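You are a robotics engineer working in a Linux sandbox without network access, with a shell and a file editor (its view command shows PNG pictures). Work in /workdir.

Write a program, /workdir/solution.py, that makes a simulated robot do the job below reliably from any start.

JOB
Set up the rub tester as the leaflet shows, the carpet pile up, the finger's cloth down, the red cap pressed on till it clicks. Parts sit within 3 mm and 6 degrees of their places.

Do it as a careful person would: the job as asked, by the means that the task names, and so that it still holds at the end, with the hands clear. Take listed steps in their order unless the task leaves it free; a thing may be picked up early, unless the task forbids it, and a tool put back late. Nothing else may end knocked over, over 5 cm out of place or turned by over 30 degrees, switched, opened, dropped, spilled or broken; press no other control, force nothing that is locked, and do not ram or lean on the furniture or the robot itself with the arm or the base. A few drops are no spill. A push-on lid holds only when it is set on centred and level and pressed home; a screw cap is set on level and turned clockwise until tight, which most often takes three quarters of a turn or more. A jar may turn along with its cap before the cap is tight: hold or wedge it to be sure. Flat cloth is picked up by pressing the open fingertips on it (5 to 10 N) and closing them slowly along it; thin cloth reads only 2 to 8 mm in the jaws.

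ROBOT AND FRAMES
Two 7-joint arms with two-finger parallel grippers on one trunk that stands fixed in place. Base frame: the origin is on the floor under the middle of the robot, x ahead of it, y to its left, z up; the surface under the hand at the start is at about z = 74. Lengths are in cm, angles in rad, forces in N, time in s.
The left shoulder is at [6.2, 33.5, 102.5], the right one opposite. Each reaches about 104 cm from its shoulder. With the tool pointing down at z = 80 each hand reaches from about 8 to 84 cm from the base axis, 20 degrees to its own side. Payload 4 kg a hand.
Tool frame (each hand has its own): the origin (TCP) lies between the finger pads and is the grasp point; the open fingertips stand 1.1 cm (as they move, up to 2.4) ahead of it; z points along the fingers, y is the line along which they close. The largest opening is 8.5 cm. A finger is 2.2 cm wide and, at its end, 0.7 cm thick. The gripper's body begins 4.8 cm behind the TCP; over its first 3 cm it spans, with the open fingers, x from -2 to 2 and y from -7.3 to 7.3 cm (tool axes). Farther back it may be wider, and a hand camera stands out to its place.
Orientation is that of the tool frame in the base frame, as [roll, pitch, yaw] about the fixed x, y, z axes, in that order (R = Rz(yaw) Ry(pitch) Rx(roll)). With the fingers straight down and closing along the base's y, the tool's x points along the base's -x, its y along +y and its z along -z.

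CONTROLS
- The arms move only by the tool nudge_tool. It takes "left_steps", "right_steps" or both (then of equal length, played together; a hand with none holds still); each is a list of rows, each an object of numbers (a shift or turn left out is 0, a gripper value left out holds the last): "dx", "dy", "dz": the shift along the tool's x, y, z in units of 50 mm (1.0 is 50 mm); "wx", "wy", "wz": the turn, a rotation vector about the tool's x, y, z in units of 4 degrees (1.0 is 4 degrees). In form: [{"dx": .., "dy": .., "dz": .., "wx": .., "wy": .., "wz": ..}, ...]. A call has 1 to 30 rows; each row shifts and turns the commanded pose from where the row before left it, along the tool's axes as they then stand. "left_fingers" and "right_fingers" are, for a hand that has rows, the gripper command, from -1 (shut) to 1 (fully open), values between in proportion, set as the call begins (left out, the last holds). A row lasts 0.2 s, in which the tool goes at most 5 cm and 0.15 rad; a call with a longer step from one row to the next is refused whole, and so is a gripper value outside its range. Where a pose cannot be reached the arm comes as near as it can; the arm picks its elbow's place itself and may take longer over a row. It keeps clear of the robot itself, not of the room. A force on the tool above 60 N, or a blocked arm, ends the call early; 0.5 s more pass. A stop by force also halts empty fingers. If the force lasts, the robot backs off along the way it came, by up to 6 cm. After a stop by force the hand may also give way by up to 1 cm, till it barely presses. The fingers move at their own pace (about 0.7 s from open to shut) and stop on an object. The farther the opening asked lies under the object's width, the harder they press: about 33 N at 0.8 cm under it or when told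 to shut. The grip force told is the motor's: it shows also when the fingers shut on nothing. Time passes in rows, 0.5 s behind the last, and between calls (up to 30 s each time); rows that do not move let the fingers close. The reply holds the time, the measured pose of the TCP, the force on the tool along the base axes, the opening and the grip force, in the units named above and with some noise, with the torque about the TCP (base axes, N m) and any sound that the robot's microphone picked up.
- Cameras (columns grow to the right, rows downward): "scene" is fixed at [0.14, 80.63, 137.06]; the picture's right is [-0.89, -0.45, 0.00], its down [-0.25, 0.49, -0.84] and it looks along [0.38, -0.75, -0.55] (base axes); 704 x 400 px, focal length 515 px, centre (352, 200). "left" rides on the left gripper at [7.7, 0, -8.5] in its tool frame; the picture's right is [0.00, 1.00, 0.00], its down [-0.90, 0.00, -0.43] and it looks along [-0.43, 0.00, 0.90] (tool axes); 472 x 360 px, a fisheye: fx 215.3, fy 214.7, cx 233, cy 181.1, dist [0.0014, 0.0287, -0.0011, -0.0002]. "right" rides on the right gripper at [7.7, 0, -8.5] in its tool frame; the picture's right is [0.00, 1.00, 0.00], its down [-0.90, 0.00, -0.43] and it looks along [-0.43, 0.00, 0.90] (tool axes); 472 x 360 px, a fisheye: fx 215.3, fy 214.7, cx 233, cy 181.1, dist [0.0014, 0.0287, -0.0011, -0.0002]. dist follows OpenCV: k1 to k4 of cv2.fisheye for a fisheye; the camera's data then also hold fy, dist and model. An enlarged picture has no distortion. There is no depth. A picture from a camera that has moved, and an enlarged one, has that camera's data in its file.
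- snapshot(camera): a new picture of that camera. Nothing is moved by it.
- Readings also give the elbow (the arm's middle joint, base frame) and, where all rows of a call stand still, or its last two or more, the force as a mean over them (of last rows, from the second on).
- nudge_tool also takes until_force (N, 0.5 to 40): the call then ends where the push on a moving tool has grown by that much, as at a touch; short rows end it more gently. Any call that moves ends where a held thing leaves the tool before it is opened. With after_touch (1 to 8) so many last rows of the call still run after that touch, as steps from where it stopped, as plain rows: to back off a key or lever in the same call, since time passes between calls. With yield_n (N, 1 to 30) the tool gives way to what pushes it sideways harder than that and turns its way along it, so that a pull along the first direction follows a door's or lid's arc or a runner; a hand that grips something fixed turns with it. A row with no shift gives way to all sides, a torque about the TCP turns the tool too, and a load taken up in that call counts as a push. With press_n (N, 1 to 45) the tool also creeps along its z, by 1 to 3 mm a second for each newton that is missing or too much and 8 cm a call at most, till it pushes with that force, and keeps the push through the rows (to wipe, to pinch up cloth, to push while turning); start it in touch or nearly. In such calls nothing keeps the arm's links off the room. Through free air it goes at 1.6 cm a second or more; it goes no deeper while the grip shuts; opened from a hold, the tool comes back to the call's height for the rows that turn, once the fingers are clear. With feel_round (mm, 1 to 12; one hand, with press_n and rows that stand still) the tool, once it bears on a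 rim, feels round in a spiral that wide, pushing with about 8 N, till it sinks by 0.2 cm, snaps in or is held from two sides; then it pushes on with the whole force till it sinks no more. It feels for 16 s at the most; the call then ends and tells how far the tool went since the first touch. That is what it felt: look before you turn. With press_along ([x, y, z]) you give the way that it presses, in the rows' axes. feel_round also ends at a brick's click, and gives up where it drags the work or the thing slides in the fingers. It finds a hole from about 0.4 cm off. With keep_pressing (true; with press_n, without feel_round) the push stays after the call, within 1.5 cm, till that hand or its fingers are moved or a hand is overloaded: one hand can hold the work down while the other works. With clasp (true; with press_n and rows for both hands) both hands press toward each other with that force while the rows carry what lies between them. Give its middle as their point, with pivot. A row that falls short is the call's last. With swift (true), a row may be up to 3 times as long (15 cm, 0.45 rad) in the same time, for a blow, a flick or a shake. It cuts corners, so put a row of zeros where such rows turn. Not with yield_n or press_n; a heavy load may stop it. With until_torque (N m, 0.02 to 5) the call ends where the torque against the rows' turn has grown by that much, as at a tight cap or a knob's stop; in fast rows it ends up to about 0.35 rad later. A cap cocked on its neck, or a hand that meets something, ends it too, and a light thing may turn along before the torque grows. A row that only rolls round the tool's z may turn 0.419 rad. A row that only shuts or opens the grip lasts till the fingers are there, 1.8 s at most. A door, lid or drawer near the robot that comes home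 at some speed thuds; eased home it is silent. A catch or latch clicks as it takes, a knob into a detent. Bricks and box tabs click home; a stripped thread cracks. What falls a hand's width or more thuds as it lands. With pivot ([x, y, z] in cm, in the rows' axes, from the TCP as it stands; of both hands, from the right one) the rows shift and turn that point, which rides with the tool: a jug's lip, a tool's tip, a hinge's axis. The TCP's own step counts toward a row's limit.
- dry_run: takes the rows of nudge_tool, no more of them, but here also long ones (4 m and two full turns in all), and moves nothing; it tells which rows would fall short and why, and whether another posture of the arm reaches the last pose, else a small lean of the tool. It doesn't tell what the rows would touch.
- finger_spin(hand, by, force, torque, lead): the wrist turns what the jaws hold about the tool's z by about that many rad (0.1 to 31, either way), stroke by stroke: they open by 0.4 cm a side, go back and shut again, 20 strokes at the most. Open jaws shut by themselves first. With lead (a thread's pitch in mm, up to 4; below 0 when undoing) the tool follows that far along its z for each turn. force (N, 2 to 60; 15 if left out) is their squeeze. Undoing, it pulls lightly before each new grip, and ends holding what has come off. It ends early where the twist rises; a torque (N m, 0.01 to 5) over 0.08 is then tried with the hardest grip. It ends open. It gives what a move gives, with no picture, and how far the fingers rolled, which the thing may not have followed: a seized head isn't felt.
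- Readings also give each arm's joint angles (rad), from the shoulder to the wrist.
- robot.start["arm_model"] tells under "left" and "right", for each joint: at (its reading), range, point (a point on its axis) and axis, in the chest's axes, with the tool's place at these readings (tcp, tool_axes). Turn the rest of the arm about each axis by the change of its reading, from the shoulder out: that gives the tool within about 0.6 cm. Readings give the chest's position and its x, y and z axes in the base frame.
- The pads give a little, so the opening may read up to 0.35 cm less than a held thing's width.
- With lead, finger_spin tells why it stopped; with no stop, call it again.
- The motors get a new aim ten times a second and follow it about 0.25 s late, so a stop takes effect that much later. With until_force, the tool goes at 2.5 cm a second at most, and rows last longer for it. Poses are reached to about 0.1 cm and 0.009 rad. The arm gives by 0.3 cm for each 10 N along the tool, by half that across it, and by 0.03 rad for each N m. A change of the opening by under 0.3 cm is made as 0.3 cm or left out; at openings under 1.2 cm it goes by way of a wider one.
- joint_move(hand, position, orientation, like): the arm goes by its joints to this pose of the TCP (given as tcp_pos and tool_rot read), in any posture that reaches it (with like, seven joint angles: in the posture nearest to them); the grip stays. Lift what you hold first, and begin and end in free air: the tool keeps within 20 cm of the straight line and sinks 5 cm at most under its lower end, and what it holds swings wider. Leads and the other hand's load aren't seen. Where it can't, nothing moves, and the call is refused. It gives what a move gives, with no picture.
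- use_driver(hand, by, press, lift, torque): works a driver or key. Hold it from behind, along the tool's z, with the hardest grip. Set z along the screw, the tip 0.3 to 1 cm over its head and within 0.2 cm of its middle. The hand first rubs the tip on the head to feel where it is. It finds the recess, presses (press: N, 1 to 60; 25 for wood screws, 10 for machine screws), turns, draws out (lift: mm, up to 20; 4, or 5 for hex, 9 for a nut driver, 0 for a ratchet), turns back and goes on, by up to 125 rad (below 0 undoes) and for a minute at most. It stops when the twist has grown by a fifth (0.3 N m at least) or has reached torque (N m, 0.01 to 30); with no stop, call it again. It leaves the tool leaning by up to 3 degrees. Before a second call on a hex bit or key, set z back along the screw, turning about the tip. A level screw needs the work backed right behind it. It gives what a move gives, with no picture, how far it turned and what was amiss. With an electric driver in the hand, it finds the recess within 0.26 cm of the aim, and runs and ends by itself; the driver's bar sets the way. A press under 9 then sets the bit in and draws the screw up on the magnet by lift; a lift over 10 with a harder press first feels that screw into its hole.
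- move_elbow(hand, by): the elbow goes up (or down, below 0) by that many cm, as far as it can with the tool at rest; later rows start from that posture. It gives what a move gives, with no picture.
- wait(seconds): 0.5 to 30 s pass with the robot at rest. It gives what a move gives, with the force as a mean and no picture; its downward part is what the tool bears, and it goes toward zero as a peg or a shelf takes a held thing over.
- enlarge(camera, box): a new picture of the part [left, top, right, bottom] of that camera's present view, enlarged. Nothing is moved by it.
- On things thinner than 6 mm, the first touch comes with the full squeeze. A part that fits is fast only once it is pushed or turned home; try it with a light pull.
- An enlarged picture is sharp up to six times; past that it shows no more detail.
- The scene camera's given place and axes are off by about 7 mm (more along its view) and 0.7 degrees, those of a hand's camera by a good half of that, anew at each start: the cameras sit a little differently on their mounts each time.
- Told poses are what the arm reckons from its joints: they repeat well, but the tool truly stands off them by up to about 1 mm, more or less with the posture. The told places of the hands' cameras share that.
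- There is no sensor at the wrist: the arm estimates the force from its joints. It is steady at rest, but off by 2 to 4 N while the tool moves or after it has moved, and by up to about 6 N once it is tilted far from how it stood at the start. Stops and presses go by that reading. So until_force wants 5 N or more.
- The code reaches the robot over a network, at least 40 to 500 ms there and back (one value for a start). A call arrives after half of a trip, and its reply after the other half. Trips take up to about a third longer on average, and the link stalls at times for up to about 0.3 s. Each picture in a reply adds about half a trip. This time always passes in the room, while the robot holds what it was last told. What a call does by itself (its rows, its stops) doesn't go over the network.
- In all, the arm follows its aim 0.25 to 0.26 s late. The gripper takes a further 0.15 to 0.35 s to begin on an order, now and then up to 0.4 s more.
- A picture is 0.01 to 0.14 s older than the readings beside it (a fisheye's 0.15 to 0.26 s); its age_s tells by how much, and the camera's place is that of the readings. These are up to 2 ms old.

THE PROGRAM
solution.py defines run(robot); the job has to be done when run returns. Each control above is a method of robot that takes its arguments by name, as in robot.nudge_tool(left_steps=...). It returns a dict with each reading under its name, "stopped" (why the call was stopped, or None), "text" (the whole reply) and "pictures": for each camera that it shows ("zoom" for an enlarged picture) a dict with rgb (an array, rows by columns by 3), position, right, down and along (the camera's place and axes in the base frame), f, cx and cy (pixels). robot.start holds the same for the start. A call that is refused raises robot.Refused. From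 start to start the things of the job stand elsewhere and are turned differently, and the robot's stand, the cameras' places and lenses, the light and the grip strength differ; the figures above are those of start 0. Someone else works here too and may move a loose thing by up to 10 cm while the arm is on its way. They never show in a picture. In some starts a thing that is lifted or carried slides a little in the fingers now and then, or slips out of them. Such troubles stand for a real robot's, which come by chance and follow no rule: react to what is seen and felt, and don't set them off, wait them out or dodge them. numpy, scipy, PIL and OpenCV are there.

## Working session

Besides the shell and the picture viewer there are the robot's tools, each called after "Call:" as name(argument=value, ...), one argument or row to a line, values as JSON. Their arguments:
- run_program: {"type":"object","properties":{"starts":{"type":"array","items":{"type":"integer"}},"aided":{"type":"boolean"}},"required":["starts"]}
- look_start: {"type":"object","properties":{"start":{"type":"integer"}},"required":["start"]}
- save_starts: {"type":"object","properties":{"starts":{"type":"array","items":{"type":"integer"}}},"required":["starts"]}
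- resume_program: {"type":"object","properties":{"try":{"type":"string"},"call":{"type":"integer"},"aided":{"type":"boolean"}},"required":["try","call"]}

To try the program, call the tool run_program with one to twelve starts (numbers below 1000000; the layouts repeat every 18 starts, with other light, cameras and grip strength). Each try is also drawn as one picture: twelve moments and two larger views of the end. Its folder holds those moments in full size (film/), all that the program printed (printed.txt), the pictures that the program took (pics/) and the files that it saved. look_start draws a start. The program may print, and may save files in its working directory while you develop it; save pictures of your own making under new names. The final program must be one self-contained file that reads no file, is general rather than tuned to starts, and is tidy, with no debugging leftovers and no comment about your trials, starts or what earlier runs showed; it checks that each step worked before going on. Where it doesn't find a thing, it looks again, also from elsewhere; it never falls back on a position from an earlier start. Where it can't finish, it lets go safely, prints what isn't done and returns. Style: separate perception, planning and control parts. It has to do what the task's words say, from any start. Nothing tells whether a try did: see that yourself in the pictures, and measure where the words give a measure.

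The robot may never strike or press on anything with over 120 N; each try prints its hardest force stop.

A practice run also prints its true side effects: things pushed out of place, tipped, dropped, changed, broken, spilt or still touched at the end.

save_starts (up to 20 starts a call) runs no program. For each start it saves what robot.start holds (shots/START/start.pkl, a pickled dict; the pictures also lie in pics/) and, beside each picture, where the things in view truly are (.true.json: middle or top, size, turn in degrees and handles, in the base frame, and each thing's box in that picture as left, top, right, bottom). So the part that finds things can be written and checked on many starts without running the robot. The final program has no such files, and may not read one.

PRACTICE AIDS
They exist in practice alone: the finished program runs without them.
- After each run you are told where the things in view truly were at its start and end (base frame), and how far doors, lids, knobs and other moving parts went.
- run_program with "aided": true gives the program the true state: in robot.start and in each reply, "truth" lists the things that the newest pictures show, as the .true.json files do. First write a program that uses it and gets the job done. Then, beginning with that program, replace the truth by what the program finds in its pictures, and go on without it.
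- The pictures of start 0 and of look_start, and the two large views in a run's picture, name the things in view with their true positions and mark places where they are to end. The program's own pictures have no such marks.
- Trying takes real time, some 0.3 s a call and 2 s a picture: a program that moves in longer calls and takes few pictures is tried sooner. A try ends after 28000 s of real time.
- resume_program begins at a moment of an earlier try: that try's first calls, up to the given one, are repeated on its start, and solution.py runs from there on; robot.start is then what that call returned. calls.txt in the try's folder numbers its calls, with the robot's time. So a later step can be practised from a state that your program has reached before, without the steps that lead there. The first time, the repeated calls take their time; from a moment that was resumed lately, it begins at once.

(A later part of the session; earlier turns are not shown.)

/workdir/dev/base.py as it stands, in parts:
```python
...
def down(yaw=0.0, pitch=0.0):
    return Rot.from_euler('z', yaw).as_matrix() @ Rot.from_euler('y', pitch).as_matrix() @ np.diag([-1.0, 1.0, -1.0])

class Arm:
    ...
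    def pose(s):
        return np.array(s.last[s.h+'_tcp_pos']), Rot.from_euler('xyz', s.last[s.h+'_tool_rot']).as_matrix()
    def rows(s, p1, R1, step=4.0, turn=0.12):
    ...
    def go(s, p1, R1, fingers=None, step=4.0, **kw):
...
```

View /workdir/pics/a.png

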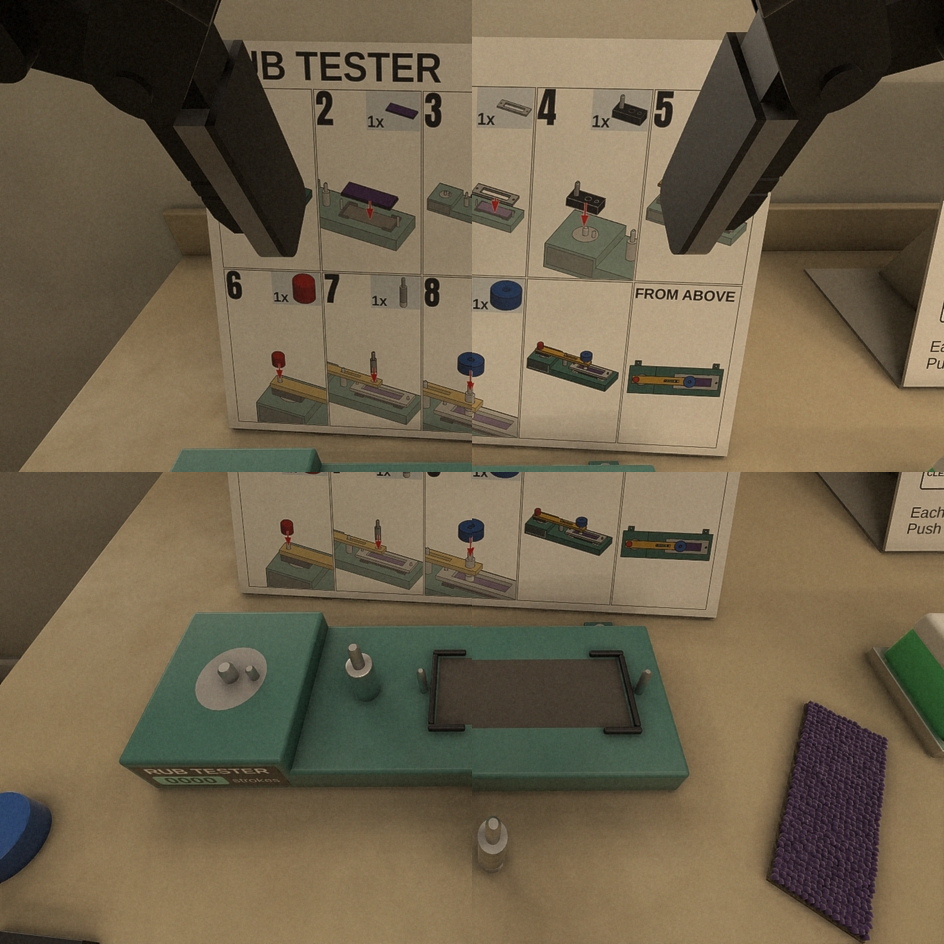

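View /workdir/pics/b.png

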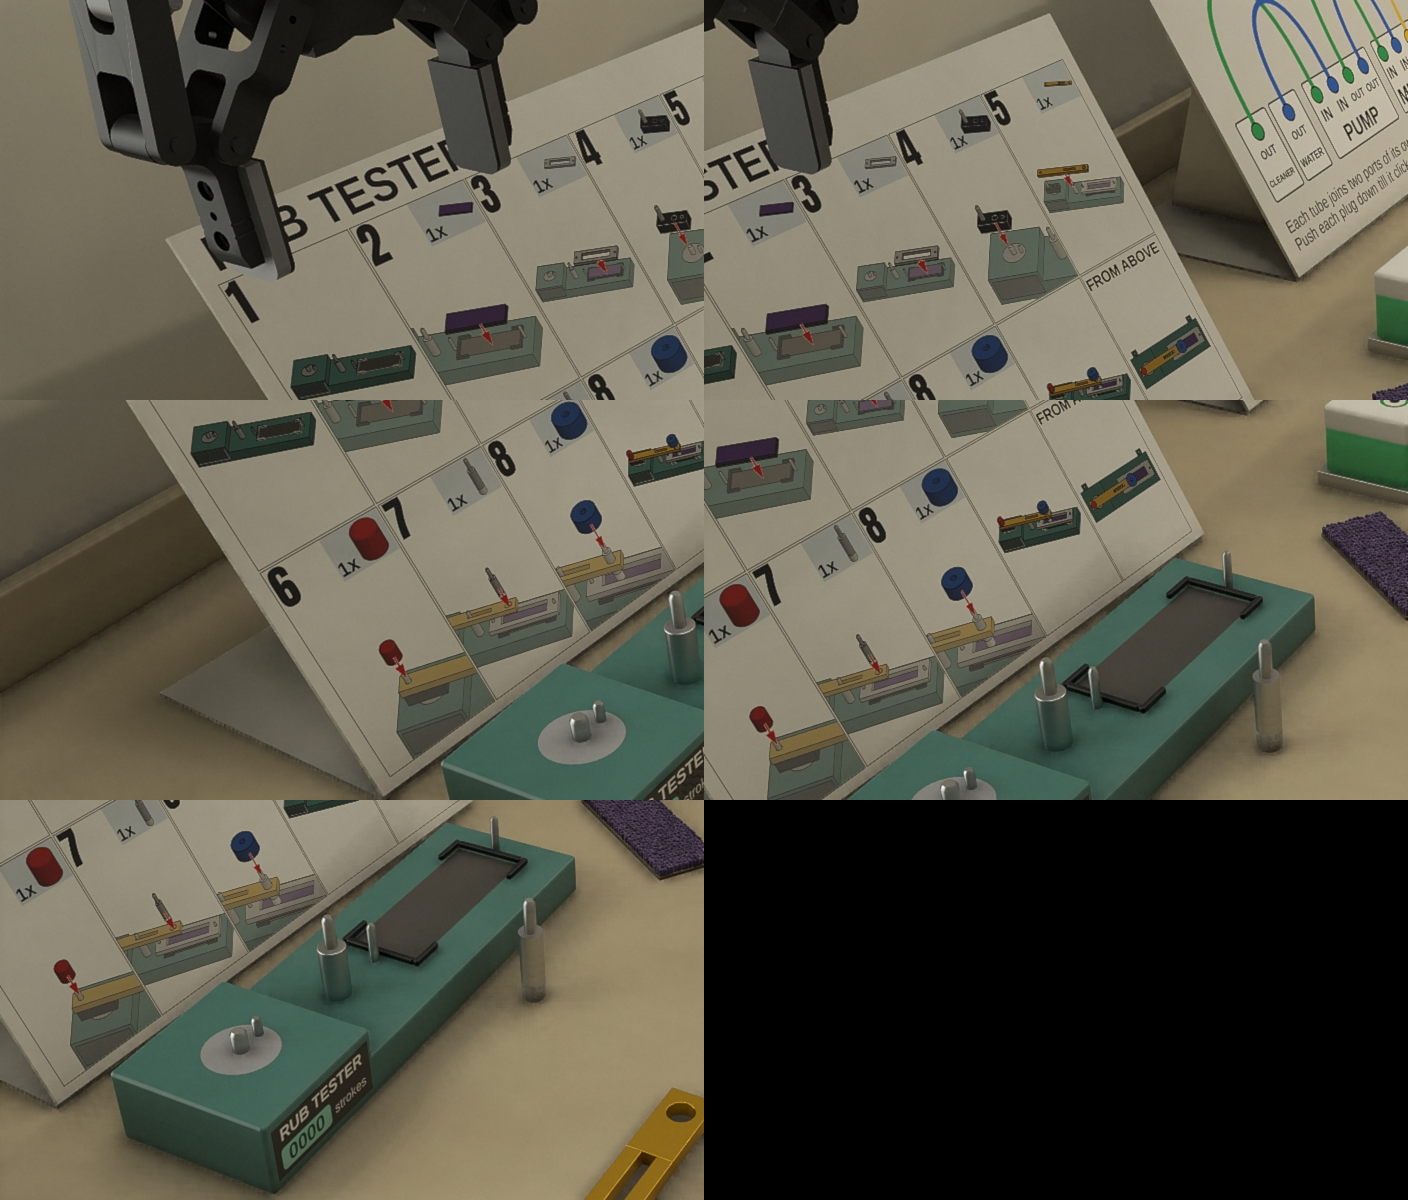

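View /workdir/runs/002_start0/film.png

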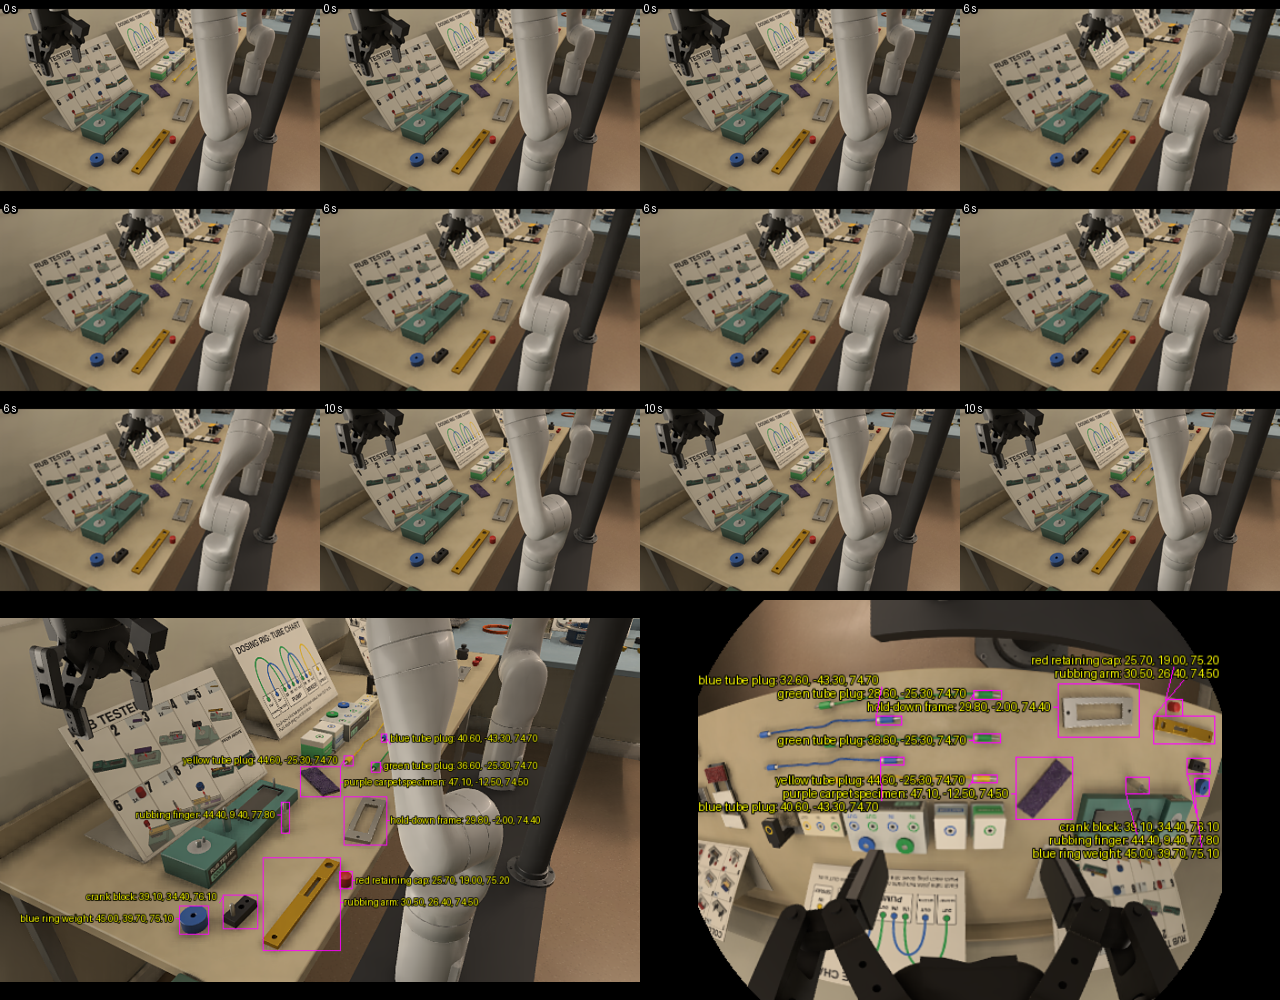

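```bash
cd /workdir; cat >> dev/base.py <<'EOF'

def project(cam, P):
    P = np.atleast_2d(np.array(P, float)) - cam['position']
    x, y, z = P @ cam['right'], P @ cam['down'], P @ cam['along']
    if cam.get('model') == 'fisheye':
        r = np.hypot(x, y) + 1e-12
        t = np.arctan2(r, z); k = cam['dist']
        td = t*(1+k[0]*t**2+k[1]*t**4+k[2]*t**6+k[3]*t**8)
        return np.stack([cam['cx']+cam['f']*td*x/r, cam['cy']+cam['fy']*td*y/r], -1)
    return np.stack([cam['cx']+cam['f']*x/z, cam['cy']+cam['f']*y/z], -1)

def zoom_at(robot, hand, cam, P, half):
    u = project(cam, P)[0]
    box = [int(u[0]-half), int(u[1]-half), int(u[0]+half), int(u[1]+half)]
    z = robot.enlarge(camera=hand, box=box)
    print('zoom', np.round(P,1), box, z['text'], z['pictures']['zoom']['f'], z['pictures']['zoom']['cx'], z['pictures']['zoom']['cy'])
    return z
EOF
cat dev/base.py > solution.py; cat >> solution.py <<'EOF'

def run(robot):
    L = Arm(robot, 'left'); R = Arm(robot, 'right')
    r = R.go([37, -25, 110], down())
    L.last = r
    r = L.go([52, 10, 100], down(0, -0.75), fingers=1)
    cam = robot.snapshot(camera='left')['pictures']['left']
    c = np.array([72.3, 10.2, 87.3]); u = np.array([np.cos(np.radians(-94)), np.sin(np.radians(-94)), 0])
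    for row, (dx, dz) in enumerate(((0.5, 3.5), (-5, -7))):
        for col in range(5):
            zoom_at(robot, 'left', cam, c + u*(col-2)*8 + [dx, 0, dz], 36)
    things = {t['name']: t for t in robot.start['truth']}
    L.go([45, 10, 104], down(0, 0))
    for n, half in (('crank block', 45), ('rubbing finger', 60), ('blue ring weight', 40), ('red retaining cap', 36), ('rubbing arm', 130), ('hold-down frame', 110)):
        p = np.array(things[n]['centre'])
        L.go([p[0]+7.7, p[1], 90], down(0, 0))
        cam = robot.snapshot(camera='left')['pictures']['left']
        zoom_at(robot, 'left', cam, p, half)
EOF
```

```text
(no output)
```

Call:
run_program(
  starts=[0],
  aided=true,
)

```text
start 0: the program crashed; ended at 21 s after 29 calls; force stops 0; side effects: none; picture: runs/003_start0/film.png
truly, at the start (base frame, cm): purple carpet specimen middle [47.1, -12.5, 74.5], turned 145.0 degrees; hold-down frame middle [29.8, -2.0, 74.4], turned -82.0 degrees; crank block middle [39.1, 34.4, 76.1], turned -95.0 degrees; rubbing arm middle [30.5, 26.4, 74.5], turned -91.0 degrees; rubbing finger middle [44.4, 9.4, 77.8], turned -80.0 degrees; blue ring weight middle [45.0, 39.7, 75.1], turned -85.0 degrees; red retaining cap middle [25.7, 19.0, 75.2], turned 162.0 degrees; green tube plug middle [36.6, -25.3, 74.7], turned 179.0 degrees; yellow tube plug middle [44.6, -25.3, 74.7], turned 179.0 degrees; green tube plug middle [28.6, -25.3, 74.7], turned 179.0 degrees; leaflet middle [72.3, 10.2, 87.3], turned -94.0 degrees
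truly, at the end (base frame, cm): purple carpet specimen middle [47.1, -12.5, 74.5], turned 145.0 degrees; hold-down frame middle [29.8, -2.0, 74.4], turned -82.0 degrees; crank block middle [39.1, 34.4, 76.1], turned -95.0 degrees; rubbing arm middle [30.5, 26.4, 74.5], turned -91.0 degrees; rubbing finger middle [44.4, 9.4, 77.8], turned -80.0 degrees; blue ring weight middle [45.0, 39.7, 75.1], turned -85.0 degrees; red retaining cap middle [25.7, 19.0, 75.2], turned 162.0 degrees; green tube plug middle [36.6, -25.3, 74.7], turned 179.0 degrees; yellow tube plug middle [44.6, -25.3, 74.7], turned 179.0 degrees; green tube plug middle [28.6, -25.3, 74.7], turned 179.0 degrees; leaflet middle [72.3, 10.2, 87.3], turned -94.0 degrees; blue tube plug middle [40.6, -43.3, 74.7], turned 179.0 degrees; blue tube plug middle [32.6, -43.3, 74.7], turned 179.0 degrees
 and cy of its own 1295.9 -78.7 131.6
zoom [72.8 10.2 90.8] [197, 160, 269, 232] 6.38 times; it has an f, cx and cy of its own 1372.8 235.8 137.0
zoom [72.2  2.2 90.8] [146, 159, 218, 231] 6.00 times; it has an f, cx and cy of its own 1291.8 562.2 144.4
zoom [71.7 -5.8 90.8] [99, 157, 171, 229] 5.10 times; it has an f, cx and cy of its own 1097.5 797.3 163.9
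zoom [68.4 26.2 80.3] [291, 92, 363, 164] 4.81 times; it has an f, cx and cy of its own 1035.8 -286.9 538.8
zoom [67.9 18.2 80.3] [247, 87, 319, 159] 5.60 times; it has an f, cx and cy of its own 1205.3 -75.7 596.9
zoom [67.3 10.2 80.3] [197, 84, 269, 156] 5.89 times; it has an f, cx and cy of its own 1267.5 235.8 621.1
zoom [66.7  2.2 80.3] [146, 83, 218, 155] 5.51 times; it has an f, cx and cy of its own 1185.9 550.3 616.9
zoom [66.2 -5.8 80.3] [98, 84, 170, 156] 4.60 times; it has an f, cx and cy of its own 990.2 771.3 573.7
left [ 45  10 104] -> [45.04, 10.02, 103.95] [3.135, 0.004, 3.138] None 8.3 []
left [46.8 34.4 90. ] -> [46.77, 34.43, 89.84] [-3.136, -0.005, -3.14] None 10.5 []
zoom [39.1 34.4 76.1] [188, 40, 278, 130] 4.09 times; it has an f, cx and cy of its own 880.4 235.8 685.2
left [52.1  9.4 90. ] -> [52.12, 9.33, 90.05] [-3.14, -0.003, -3.139] None 13.3 []
zoom [44.4  9.4 77.8] [173, 25, 293, 145] 2.98 times; it has an f, cx and cy of its own 640.8 235.8 580.5
left [52.7 39.7 90. ] -> [52.81, 39.61, 90.05] [3.142, 0.002, 3.14] None 16.3 []
zoom [45.  39.7 75.1] [193, 43, 273, 123] 4.60 times; it has an f, cx and cy of its own 990.2 235.8 746.5
left [33.4 19.  90. ] -> [33.4, 19.11, 89.93] [3.142, 0.002, 3.14] None 19.4 []
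zoom [25.7 19.  75.2] [195, 48, 267, 120] 5.15 times; it has an f, cx and cy of its own 1109.5 248.1 796.4
left [38.2 26.4 90. ] -> [38.2, 26.39, 89.99] [-3.138, 0.0, 3.14] None 20.7 []
Traceback (most recent call last):
  File "solution.py", line 66, in run
    zoom_at(robot, 'left', cam, p, half)
    ~~~~~~~^^^^^^^^^^^^^^^^^^^^^^^^^^^^^
  File "solution.py", line 46, in zoom_at
    z = robot.enlarge(camera=hand, box=box)
Refused: -45 is not a number from 0 to 360
```

```bash
cd /workdir; cat > dev/mont.py <<'EOF'
import sys
from PIL import Image, ImageDraw
out, cols, rot = sys.argv[1], int(sys.argv[2]), int(sys.argv[3])
fs = sys.argv[4:]
ims = [Image.open(f).convert('RGB').rotate(rot) for f in fs]
w = max(i.width for i in ims); h = max(i.height for i in ims)
M = Image.new('RGB', (w*cols, h*((len(ims)+cols-1)//cols)))
for i, (im, f) in enumerate(zip(ims, fs)):
    ImageDraw.Draw(im).text((3, 3), '/'.join(f.split('/')[-3::2]), fill=(255, 255, 0))
    M.paste(im, (i % cols*w, i//cols*h))
M.save(out)
EOF
python3 dev/mont.py pics/a.png 4 180 $(ls runs/003_start0/pics/*zoom.png | sed -n '2,5p;6,9p'); python3 dev/mont.py pics/b.png 3 180 $(ls runs/003_start0/pics/*zoom.png | sed -n '10,14p') $(ls runs/003_start0/pics/*left.png | tail -1)
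```

```text
(no output)
```

View /workdir/pics/a.png

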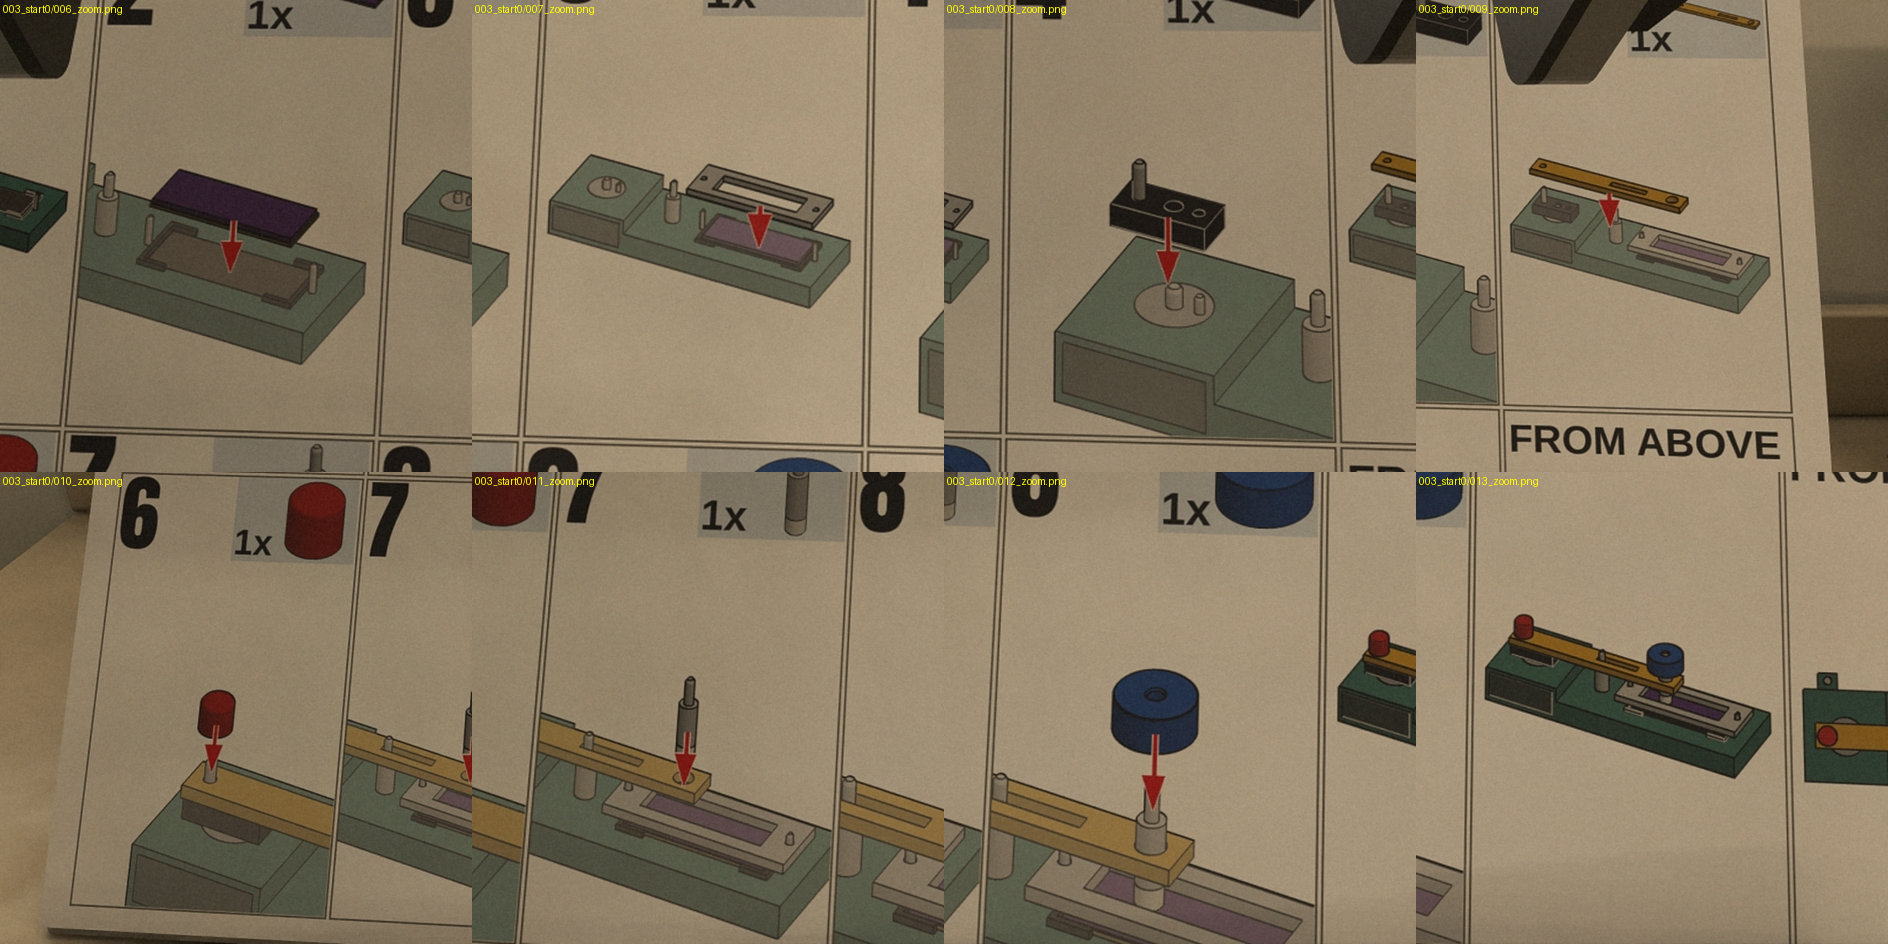

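View /workdir/pics/b.png

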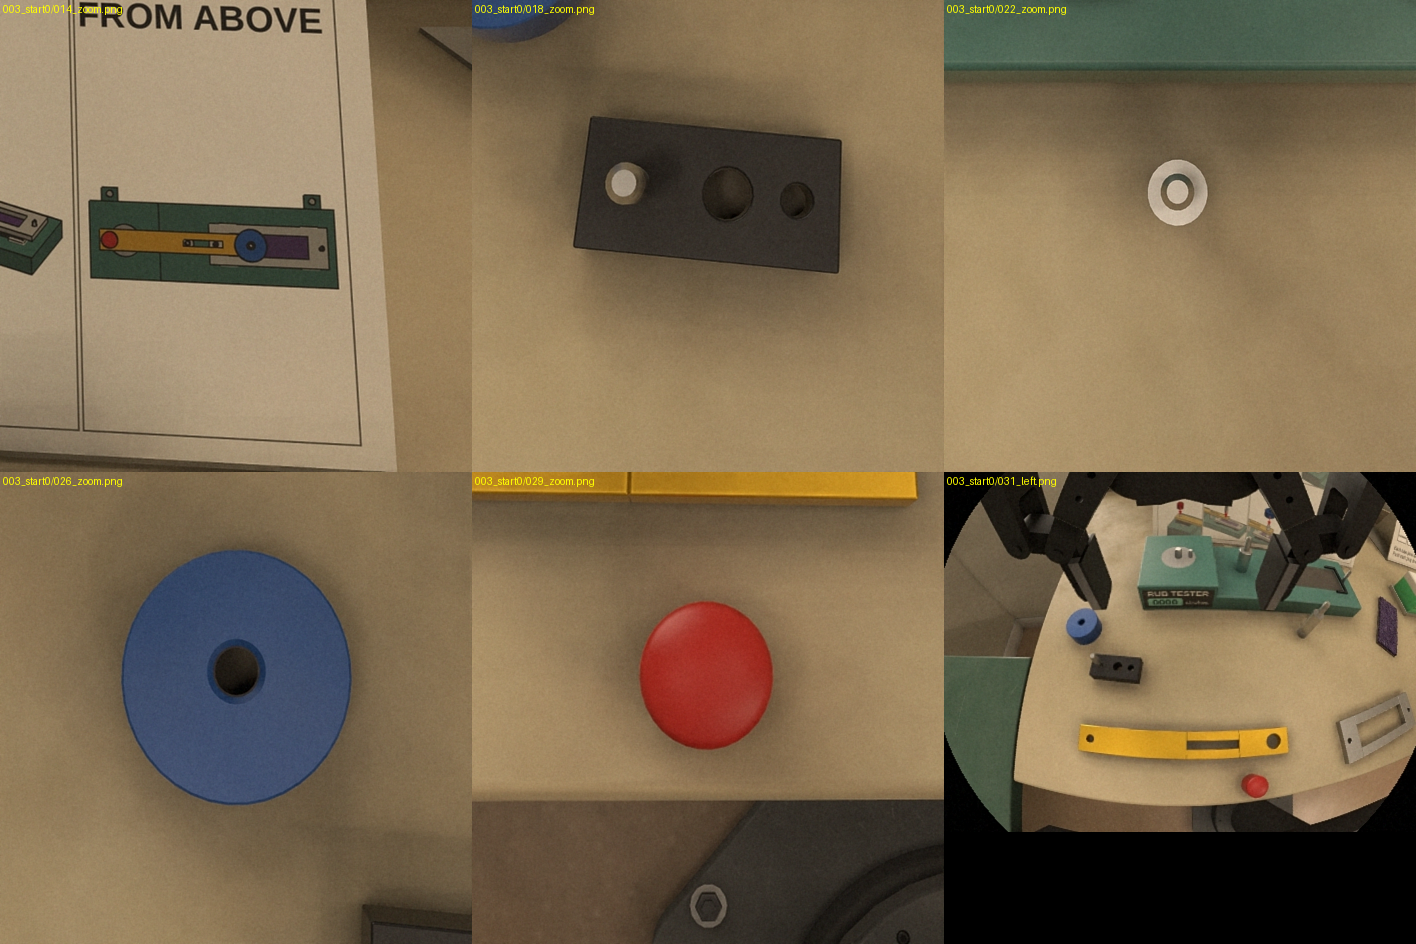

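```bash
cd /workdir; cat > dev/viz.py <<'EOF'
import json, glob, pickle, numpy as np, cv2
from PIL import Image
import sys; sys.path.insert(0, '/workdir/dev')
from base import project
def load(path):
    d = json.load(open(path.replace('.png', '.json')))
    d = {k: (np.array(v) if isinstance(v, list) else v) for k, v in d.items()}
    d['rgb'] = np.array(Image.open(path).convert('RGB'))
    return d
def ortho(cam, z, x0, x1, y0, y1, res=0.1):
    xs = np.arange(x1, x0, -res); ys = np.arange(y1, y0, -res)
    X, Y = np.meshgrid(xs, ys, indexing='ij')
    uv = project(cam, np.stack([X.ravel(), Y.ravel(), np.full(X.size, z)], -1)).astype(np.float32).reshape(*X.shape, 2)
    return cv2.remap(cam['rgb'], uv[..., 0]-0.5, uv[..., 1]-0.5, cv2.INTER_CUBIC)
EOF
python3 - <<'EOF'
import sys; sys.path.insert(0,'dev')
from viz import *
from scipy.spatial.transform import Rotation as Rot
sizes=set()
for i in range(18):
    s=pickle.load(open(f'shots/{i}/start.pkl','rb'))
    o=[]
    for h in ('left','right'):
        c=s['pictures'][h]; R=Rot.from_euler('xyz',s[h+'_tool_rot']).as_matrix()
        o+= [np.round(R.T@(c['position']-s[h+'_tcp_pos']),2), np.round(R.T@c['along'],3), c['f'],c['cx'],c['cy'], c['rgb'].shape[:2]]
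    print(i,*o, s['left_joint angles'][-1], s['right_joint angles'][-1], np.round(s['left_tool_rot'],2))
    for c in ('scene','left','right'):
        for t in json.load(open(f'shots/{i}/pics/000_{c}.true.json'))['things']:
            sizes.add((t['name'],tuple(t['size']),tuple(t['foot_top_z'])))
for s in sorted(sizes): print(s)
ims=[]
for i in range(18):
    s=pickle.load(open(f'shots/{i}/start.pkl','rb'))
    im=ortho(s['pictures']['right'],77,20,85,-35,65,0.25)
    for x in range(20,85,10): cv2.line(im,(0,int((85-x)*4)),(8,int((85-x)*4)),(255,255,0))
    for y in range(-30,65,10): cv2.line(im,(int((65-y)*4),0),(int((65-y)*4),8 if y else 20),(255,255,0))
    cv2.putText(im,str(i),(15,250),0,0.7,(255,255,0),2)
    ims.append(im)
ims+= [ims[0]*0]*2
Image.fromarray(np.vstack([np.hstack(ims[i*4:i*4+4]) for i in range(5)])).save('pics/a.png')
EOF
```

```text
0 [ 7.64  0.04 -8.4 ] [-0.43   0.002  0.903] 215.3 233.0 181.1 (360, 472) [ 7.72  0.08 -8.4 ] [-0.429  0.001  0.903] 215.3 233.0 181.1 (360, 472) -2.625 2.346 [ 3.14  0.   -3.14]
1 [ 7.68  0.07 -8.42] [-0.431  0.001  0.903] 215.3 233.0 181.1 (360, 472) [ 7.82 -0.03 -8.41] [-0.431  0.     0.903] 215.3 233.0 181.1 (360, 472) -2.381 2.344 [-3.14  0.   -3.14]
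2 [ 7.71  0.08 -8.4 ] [-0.431  0.001  0.902] 215.3 233.0 181.1 (360, 472) [ 7.84 -0.04 -8.38] [-0.431  0.002  0.902] 215.3 233.0 181.1 (360, 472) -2.608 2.347 [-3.14  0.   -3.14]
3 [ 7.71  0.01 -8.42] [-0.431 -0.001  0.903] 215.3 233.0 181.1 (360, 472) [ 7.71 -0.06 -8.42] [-0.43  -0.002  0.903] 215.3 233.0 181.1 (360, 472) -2.634 2.36 [-3.14  0.    3.14]
4 [ 7.67 -0.05 -8.37] [-0.433 -0.003  0.902] 215.3 233.0 181.1 (360, 472) [ 7.56  0.06 -8.37] [-0.433 -0.     0.901] 215.3 233.0 181.1 (360, 472) -2.361 2.33 [3.14 0.   3.14]
5 [ 7.57  0.03 -8.31] [-0.429  0.     0.903] 215.3 233.0 181.1 (360, 472) [ 7.7   0.11 -8.38] [-0.429 -0.     0.903] 215.3 233.0 181.1 (360, 472) -2.777 2.356 [-3.14  0.   -3.14]
6 [ 7.68  0.04 -8.43] [-0.43   0.     0.903] 215.3 233.0 181.1 (360, 472) [ 7.74  0.01 -8.4 ] [-0.431  0.001  0.902] 215.3 233.0 181.1 (360, 472) -2.721 2.365 [ 3.14  0.   -3.14]
7 [ 7.72  0.05 -8.43] [-0.431 -0.001  0.903] 215.3 233.0 181.1 (360, 472) [ 7.77 -0.03 -8.41] [-0.429 -0.     0.903] 215.3 233.0 181.1 (360, 472) -2.442 2.325 [-3.14  0.    3.14]
8 [ 7.68 -0.06 -8.43] [-0.43   0.001  0.903] 215.3 233.0 181.1 (360, 472) [ 7.58  0.   -8.41] [-0.43   0.001  0.903] 215.3 233.0 181.1 (360, 472) -2.421 2.358 [-3.14  0.   -3.14]
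9 [ 7.74 -0.03 -8.44] [-0.43  -0.001  0.903] 215.3 233.0 181.1 (360, 472) [ 7.67 -0.1  -8.4 ] [-0.431 -0.     0.903] 215.3 233.0 181.1 (360, 472) -2.59 2.498 [ 3.14  0.   -3.14]
10 [ 7.66  0.01 -8.43] [-0.429 -0.001  0.903] 215.3 233.0 181.1 (360, 472) [ 7.69  0.07 -8.41] [-0.429 -0.002  0.903] 215.3 233.0 181.1 (360, 472) -2.62 2.358 [-3.14  0.    3.14]
11 [ 7.68  0.06 -8.41] [-0.431 -0.001  0.902] 215.3 233.0 181.1 (360, 472) [ 7.79  0.02 -8.42] [-0.43  -0.001  0.903] 215.3 233.0 181.1 (360, 472) -2.705 2.356 [-3.14  0.    3.14]
12 [ 7.7   0.03 -8.42] [-0.431  0.     0.903] 215.3 233.0 181.1 (360, 472) [ 7.76 -0.02 -8.43] [-0.43  -0.     0.903] 215.3 233.0 181.1 (360, 472) -2.669 2.342 [-3.14  0.    3.14]
13 [ 7.7   0.02 -8.41] [-0.431  0.001  0.902] 215.3 233.0 181.1 (360, 472) [ 7.82 -0.03 -8.39] [-0.431  0.     0.902] 215.3 233.0 181.1 (360, 472) -2.354 2.255 [-3.14  0.   -3.14]
14 [ 7.65  0.04 -8.43] [-0.429  0.001  0.903] 215.3 233.0 181.1 (360, 472) [ 7.72  0.06 -8.42] [-0.429  0.     0.903] 215.3 233.0 181.1 (360, 472) -2.545 2.325 [ 3.14  0.   -3.14]
15 [ 7.69 -0.04 -8.42] [-0.43  -0.001  0.903] 215.3 233.0 181.1 (360, 472) [ 7.62 -0.06 -8.41] [-0.43  -0.001  0.903] 215.3 233.0 181.1 (360, 472) -2.831 2.351 [3.14 0.   3.14]
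16 [ 7.66 -0.06 -8.4 ] [-0.43  -0.001  0.903] 215.3 233.0 181.1 (360, 472) [ 7.56 -0.04 -8.39] [-0.431  0.     0.903] 215.3 233.0 181.1 (360, 472) -2.391 2.358 [ 3.14  0.   -3.14]
17 [ 7.64  0.01 -8.4 ] [-0.429 -0.001  0.903] 215.3 233.0 181.1 (360, 472) [ 7.66  0.12 -8.42] [-0.429  0.     0.904] 215.3 233.0 181.1 (360, 472) -2.494 2.328 [-3.14  0.   -3.14]
('blue ring weight', (4.6, 4.4, 2.2), (74.0, 76.2))
('blue tube plug', (1.5, 1.5, 4.8), (73.9, 75.6))
('crank block', (6.0, 2.8, 4.2), (74.0, 78.2))
('green tube plug', (1.5, 1.5, 4.8), (73.9, 75.6))
('hold-down frame', (16.8, 5.8, 0.9), (74.0, 74.9))
('leaflet', (42.0, 19.3, 26.5), (74.0, 100.5))
('purple carpet specimen', (13.0, 5.0, 1.0), (74.0, 75.0))
('red retaining cap', (2.4, 2.4, 2.5), (74.0, 76.5))
('rubbing arm', (23.4, 3.0, 1.0), (74.0, 75.0))
('rubbing finger', (1.6, 1.6, 7.6), (74.0, 81.6))
('yellow tube plug', (1.5, 1.5, 4.8), (73.9, 75.6))
```

View /workdir/pics/a.png

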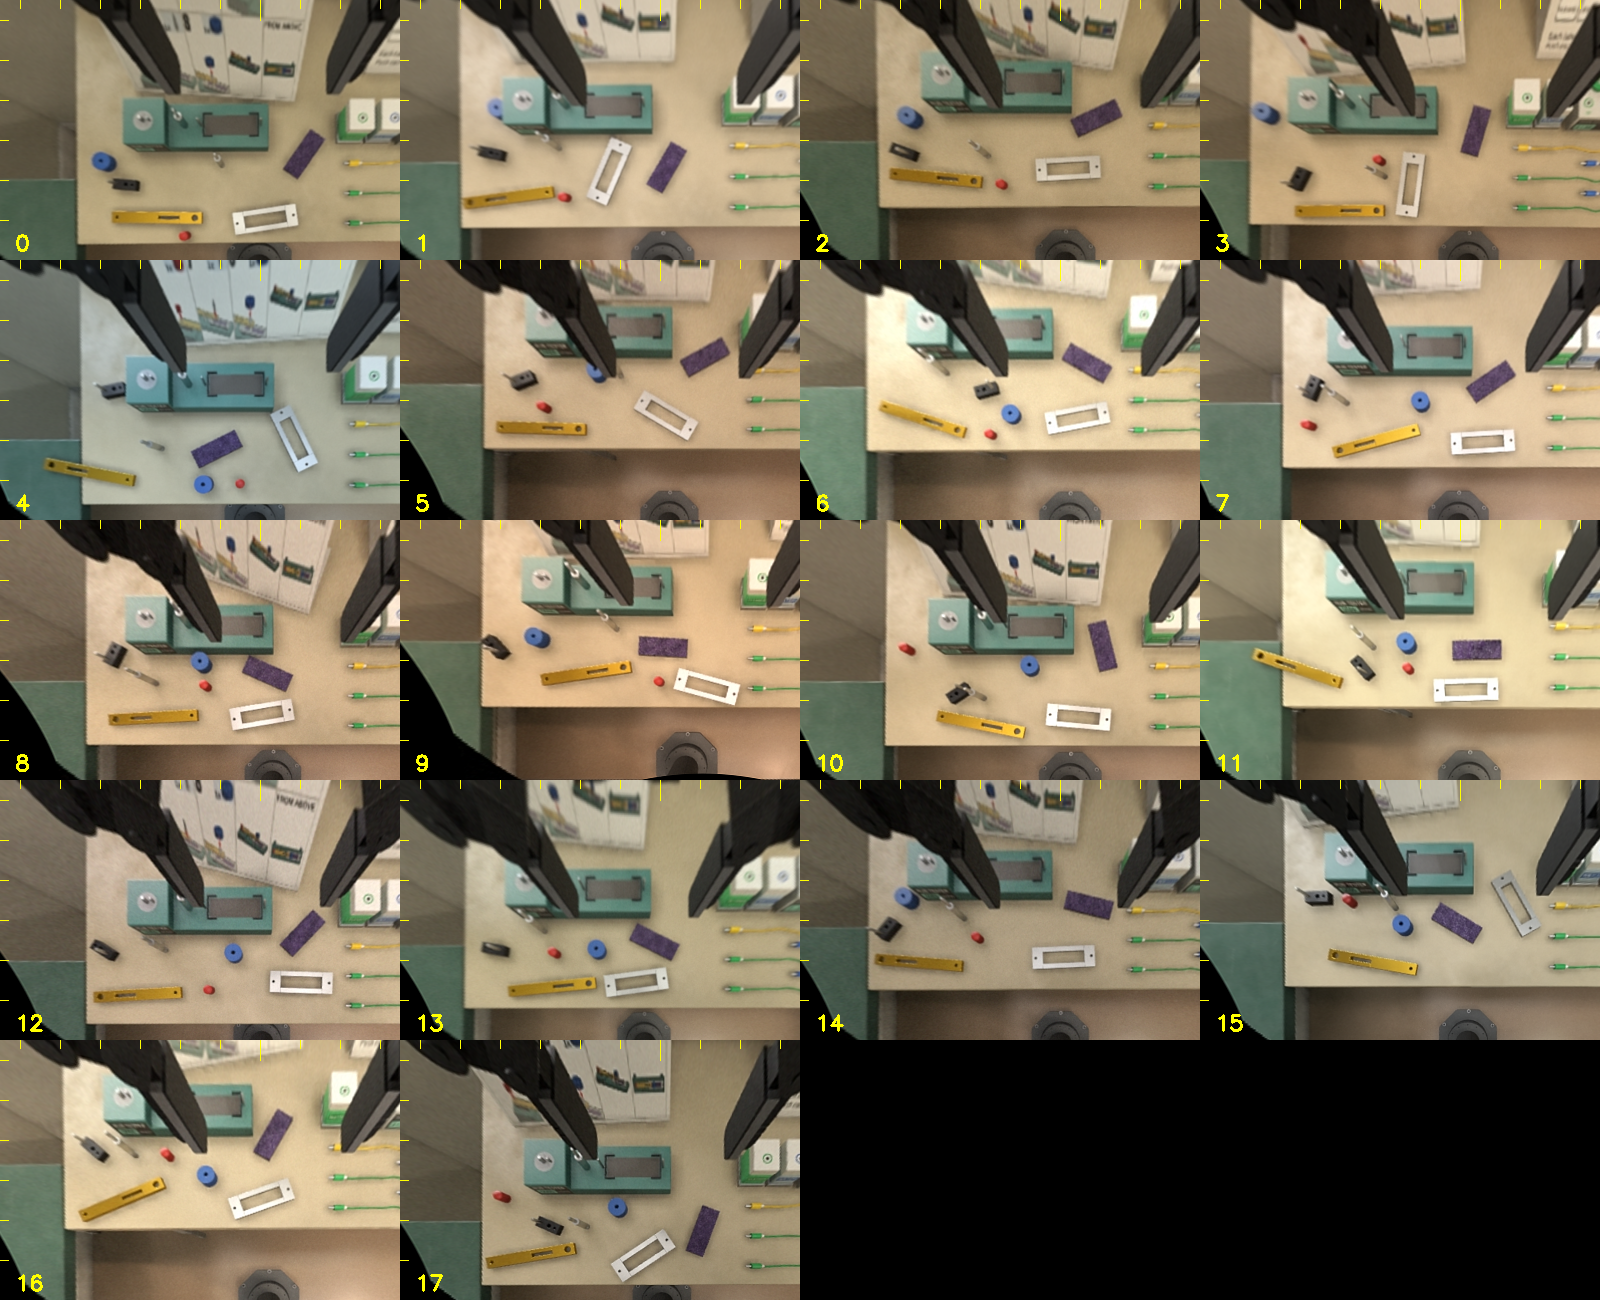

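```bash
cd /workdir; python3 - <<'EOF'
s=open('dev/base.py').read()
s=s.replace("box = [int(u[0]-half), int(u[1]-half), int(u[0]+half), int(u[1]+half)]","u = np.clip(u, half, [472-half, 360-half]); box = [int(u[0]-half), int(u[1]-half), int(u[0]+half), int(u[1]+half)]")
s+='''
class Log:
    def __init__(s, robot):
        s.robot = robot; s.start = robot.start; s.Refused = robot.Refused; s.log = [('start', {}, robot.start)]
    def __getattr__(s, n):
        f = getattr(s.robot, n)
        def g(**k):
            r = f(**k); s.log.append((n, k, r)); return r
        return g
    def save(s):
        pickle.dump(s.log, open('log.pkl', 'wb'))
'''
open('dev/base.py','w').write(s)
EOF
cat dev/base.py > solution.py; cat >> solution.py <<'EOF'

def run(robot):
    robot = Log(robot)
    try: main(robot)
    finally: robot.save()

def main(robot):
    L = Arm(robot, 'left'); R = Arm(robot, 'right')
    r = R.go([37, -25, 110], down())
    L.last = r
    def view(p, Rm, targets):
        L.go(p, Rm)
        L.last = robot.wait(seconds=0.5)
        print('  after wait', L.last['left_tcp_pos'], L.last['left_tool_rot'], L.last['left_joint angles'])
        s = robot.snapshot(camera='left'); cam = s['pictures']['left']
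        for t, h in targets: zoom_at(robot, 'left', cam, t, h)
    gear = [54, 28, 79]; bed = [54, 7, 77]; post = [54, 18, 79]
    view([50, 17, 100], down(0), [([54, 16, 78], 150)])
    print(robot.log[-2][2].keys())
    view([58, 28, 92], down(0), [(gear, 70)])
    view([58, 18, 92], down(0), [(post, 60)])
    view([58, 7, 92], down(0), [(bed, 100)])
    view([54, 7, 90], down(-np.pi/2), [(bed, 100), (post, 60)])
    view([54, 26, 92], down(-np.pi/2), [(gear, 70)])
    view([45, 26, 86], down(0, -0.5), [(gear, 70), (post, 60)])
    view([45, 2, 88], down(0, -0.5), [([54,0,77], 60), ([54,14,77], 60)])
    view([54, 10, 92], down(np.pi/2), [(bed, 100), (post, 50), (gear, 50)])
    # small steps
    for d in ([0.2,0,0],[0,0.2,0],[0,0,-0.2],[0.05,0,0],[0,0.05,0],[0,0,0],[0,0,0], [-0.05,-0.05,0],[0,0,0]):
        r = robot.nudge_tool(left_steps=[dict(dx=d[0]/5, dy=d[1]/5, dz=d[2]/5)])
        print(d, r['left_tcp_pos'], r['left_tool_rot'], r['clock'], r['left_wrist_force'])
    print(robot.dry_run(left_steps=[dict(dx=8.0, wz=20)]))
EOF
```

```text
(no output)
```

Call:
run_program(
  starts=[0],
)

```text
start 0: the program ran to its end; ended at 42 s after 52 calls; force stops 0; side effects: none; picture: runs/004_start0/film.png
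truly, at the start (base frame, cm): purple carpet specimen middle [47.1, -12.5, 74.5], turned 145.0 degrees; hold-down frame middle [29.8, -2.0, 74.4], turned -82.0 degrees; crank block middle [39.1, 34.4, 76.1], turned -95.0 degrees; rubbing arm middle [30.5, 26.4, 74.5], turned -91.0 degrees; rubbing finger middle [44.4, 9.4, 77.8], turned -80.0 degrees; blue ring weight middle [45.0, 39.7, 75.1], turned -85.0 degrees; red retaining cap middle [25.7, 19.0, 75.2], turned 162.0 degrees; green tube plug middle [36.6, -25.3, 74.7], turned 179.0 degrees; yellow tube plug middle [44.6, -25.3, 74.7], turned 179.0 degrees; green tube plug middle [28.6, -25.3, 74.7], turned 179.0 degrees; leaflet middle [72.3, 10.2, 87.3], turned -94.0 degrees
truly, at the end (base frame, cm): purple carpet specimen middle [47.1, -12.5, 74.5], turned 145.0 degrees; hold-down frame middle [29.8, -2.0, 74.4], turned -82.0 degrees; crank block middle [39.1, 34.4, 76.1], turned -95.0 degrees; rubbing arm middle [30.5, 26.4, 74.5], turned -91.0 degrees; rubbing finger middle [44.4, 9.4, 77.8], turned -80.0 degrees; blue ring weight middle [45.0, 39.7, 75.1], turned -85.0 degrees; red retaining cap middle [25.7, 19.0, 75.2], turned 162.0 degrees; leaflet middle [72.3, 10.2, 87.3], turned -94.0 degrees; green tube plug middle [36.6, -25.3, 74.7], turned 179.0 degrees; yellow tube plug middle [44.6, -25.3, 74.7], turned 179.0 degrees; green tube plug middle [28.6, -25.3, 74.7], turned 179.0 degrees; blue tube plug middle [40.6, -43.3, 74.7], turned 179.0 degrees; blue tube plug middle [32.6, -43.3, 74.7], turned 179.0 degrees
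 239.5 372.4
left [45 26 86] -> [45.09, 25.98, 85.96] [-3.141, 0.505, -3.138] None 23.6 []
  after wait [45.1, 26.0, 85.95] [3.14, 0.503, -3.14] [1.084, 0.496, 1.082, 2.461, -1.854, 0.363, -1.538]
zoom [54 28 79] [181, 138, 321, 278] 3.00 times; it has an f, cx and cy of its own 646.4 170.9 139.4
zoom [54 18 79] [98, 147, 218, 267] 3.15 times; it has an f, cx and cy of its own 678.9 519.3 132.6
left [45  2 88] -> [44.98, 2.03, 88.02] [3.14, 0.503, -3.14] None 28.1 []
  after wait [44.98, 2.03, 88.01] [3.14, 0.503, -3.14] [0.925, 0.485, 0.021, 1.983, -2.278, -0.511, -1.642]
zoom [54  0 77] [154, 117, 274, 237] 3.65 times; it has an f, cx and cy of its own 784.8 313.4 252.8
zoom [54 14 77] [269, 117, 389, 237] 2.97 times; it has an f, cx and cy of its own 640.3 -108.4 252.0
left [54 10 92] -> [54.02, 9.93, 92.03] [-3.14, 0.0, -1.575] None 32.7 []
  after wait [54.05, 9.99, 92.04] [-3.14, 0.0, -1.576] [0.199, 0.677, -0.44, 1.372, -2.845, -1.155, -2.239]
zoom [54  7 77] [133, 27, 333, 227] 1.80 times; it has an f, cx and cy of its own 387.5 235.8 372.9
zoom [54 18 79] [184, 170, 284, 270] 4.37 times; it has an f, cx and cy of its own 940.7 231.1 50.0
zoom [54 28 79] [184, 223, 284, 323] 3.71 times; it has an f, cx and cy of its own 799.6 231.1 -158.1
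[0.2, 0, 0] [53.95, 9.72, 92.0] [-3.14, 0.0, -1.576] 35.5 [-0.3, -0.5, -0.4]
[0, 0.2, 0] [53.77, 9.7, 91.87] [-3.14, 0.0, -1.576] 36.3 [-0.3, -1.7, -0.1]
[0, 0, -0.2] [53.73, 9.71, 92.16] [-3.14, 0.0, -1.576] 37.0 [0.3, -2.0, -0.2]
[0.05, 0, 0] [53.81, 9.63, 92.19] [-3.14, 0.0, -1.576] 37.8 [0.1, -0.6, -0.3]
[0, 0.05, 0] [53.8, 9.64, 92.18] [-3.14, 0.0, -1.576] 38.5 [0.1, -0.6, -0.3]
[0, 0, 0] [53.8, 9.64, 92.19] [-3.14, 0.0, -1.576] 39.3 [0.1, -0.6, -0.3]
[0, 0, 0] [53.8, 9.64, 92.19] [-3.14, 0.0, -1.576] 40.0 [0.2, -0.7, -0.4]
[-0.05, -0.05, 0] [53.8, 9.64, 92.19] [-3.14, 0.0, -1.576] 40.8 [0.2, -0.5, -0.4]
[0, 0, 0] [53.8, 9.64, 92.19] [-3.14, 0.0, -1.576] 41.5 [0.2, -0.6, -0.4]
{'stopped': None, 'text': 'left hand would fall short: row 1 (row 1: joint 4 at its end (1 is at the shoulder); short by 11.1 cm and 0.384 rad; no clear posture reaches the last pose from here; it does with the tool turned by [-0.524, -0.087, 0.0] rad about the base axes)', 'left hand would fall short': 'row 1 (row 1: joint 4 at its end (1 is at the shoulder); short by 11.1 cm and 0.384 rad; no clear posture reaches the last pose from here; it does with the tool turned by [-0.524, -0.087, 0.0] rad about the base axes)', 'pictures': {}}
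```

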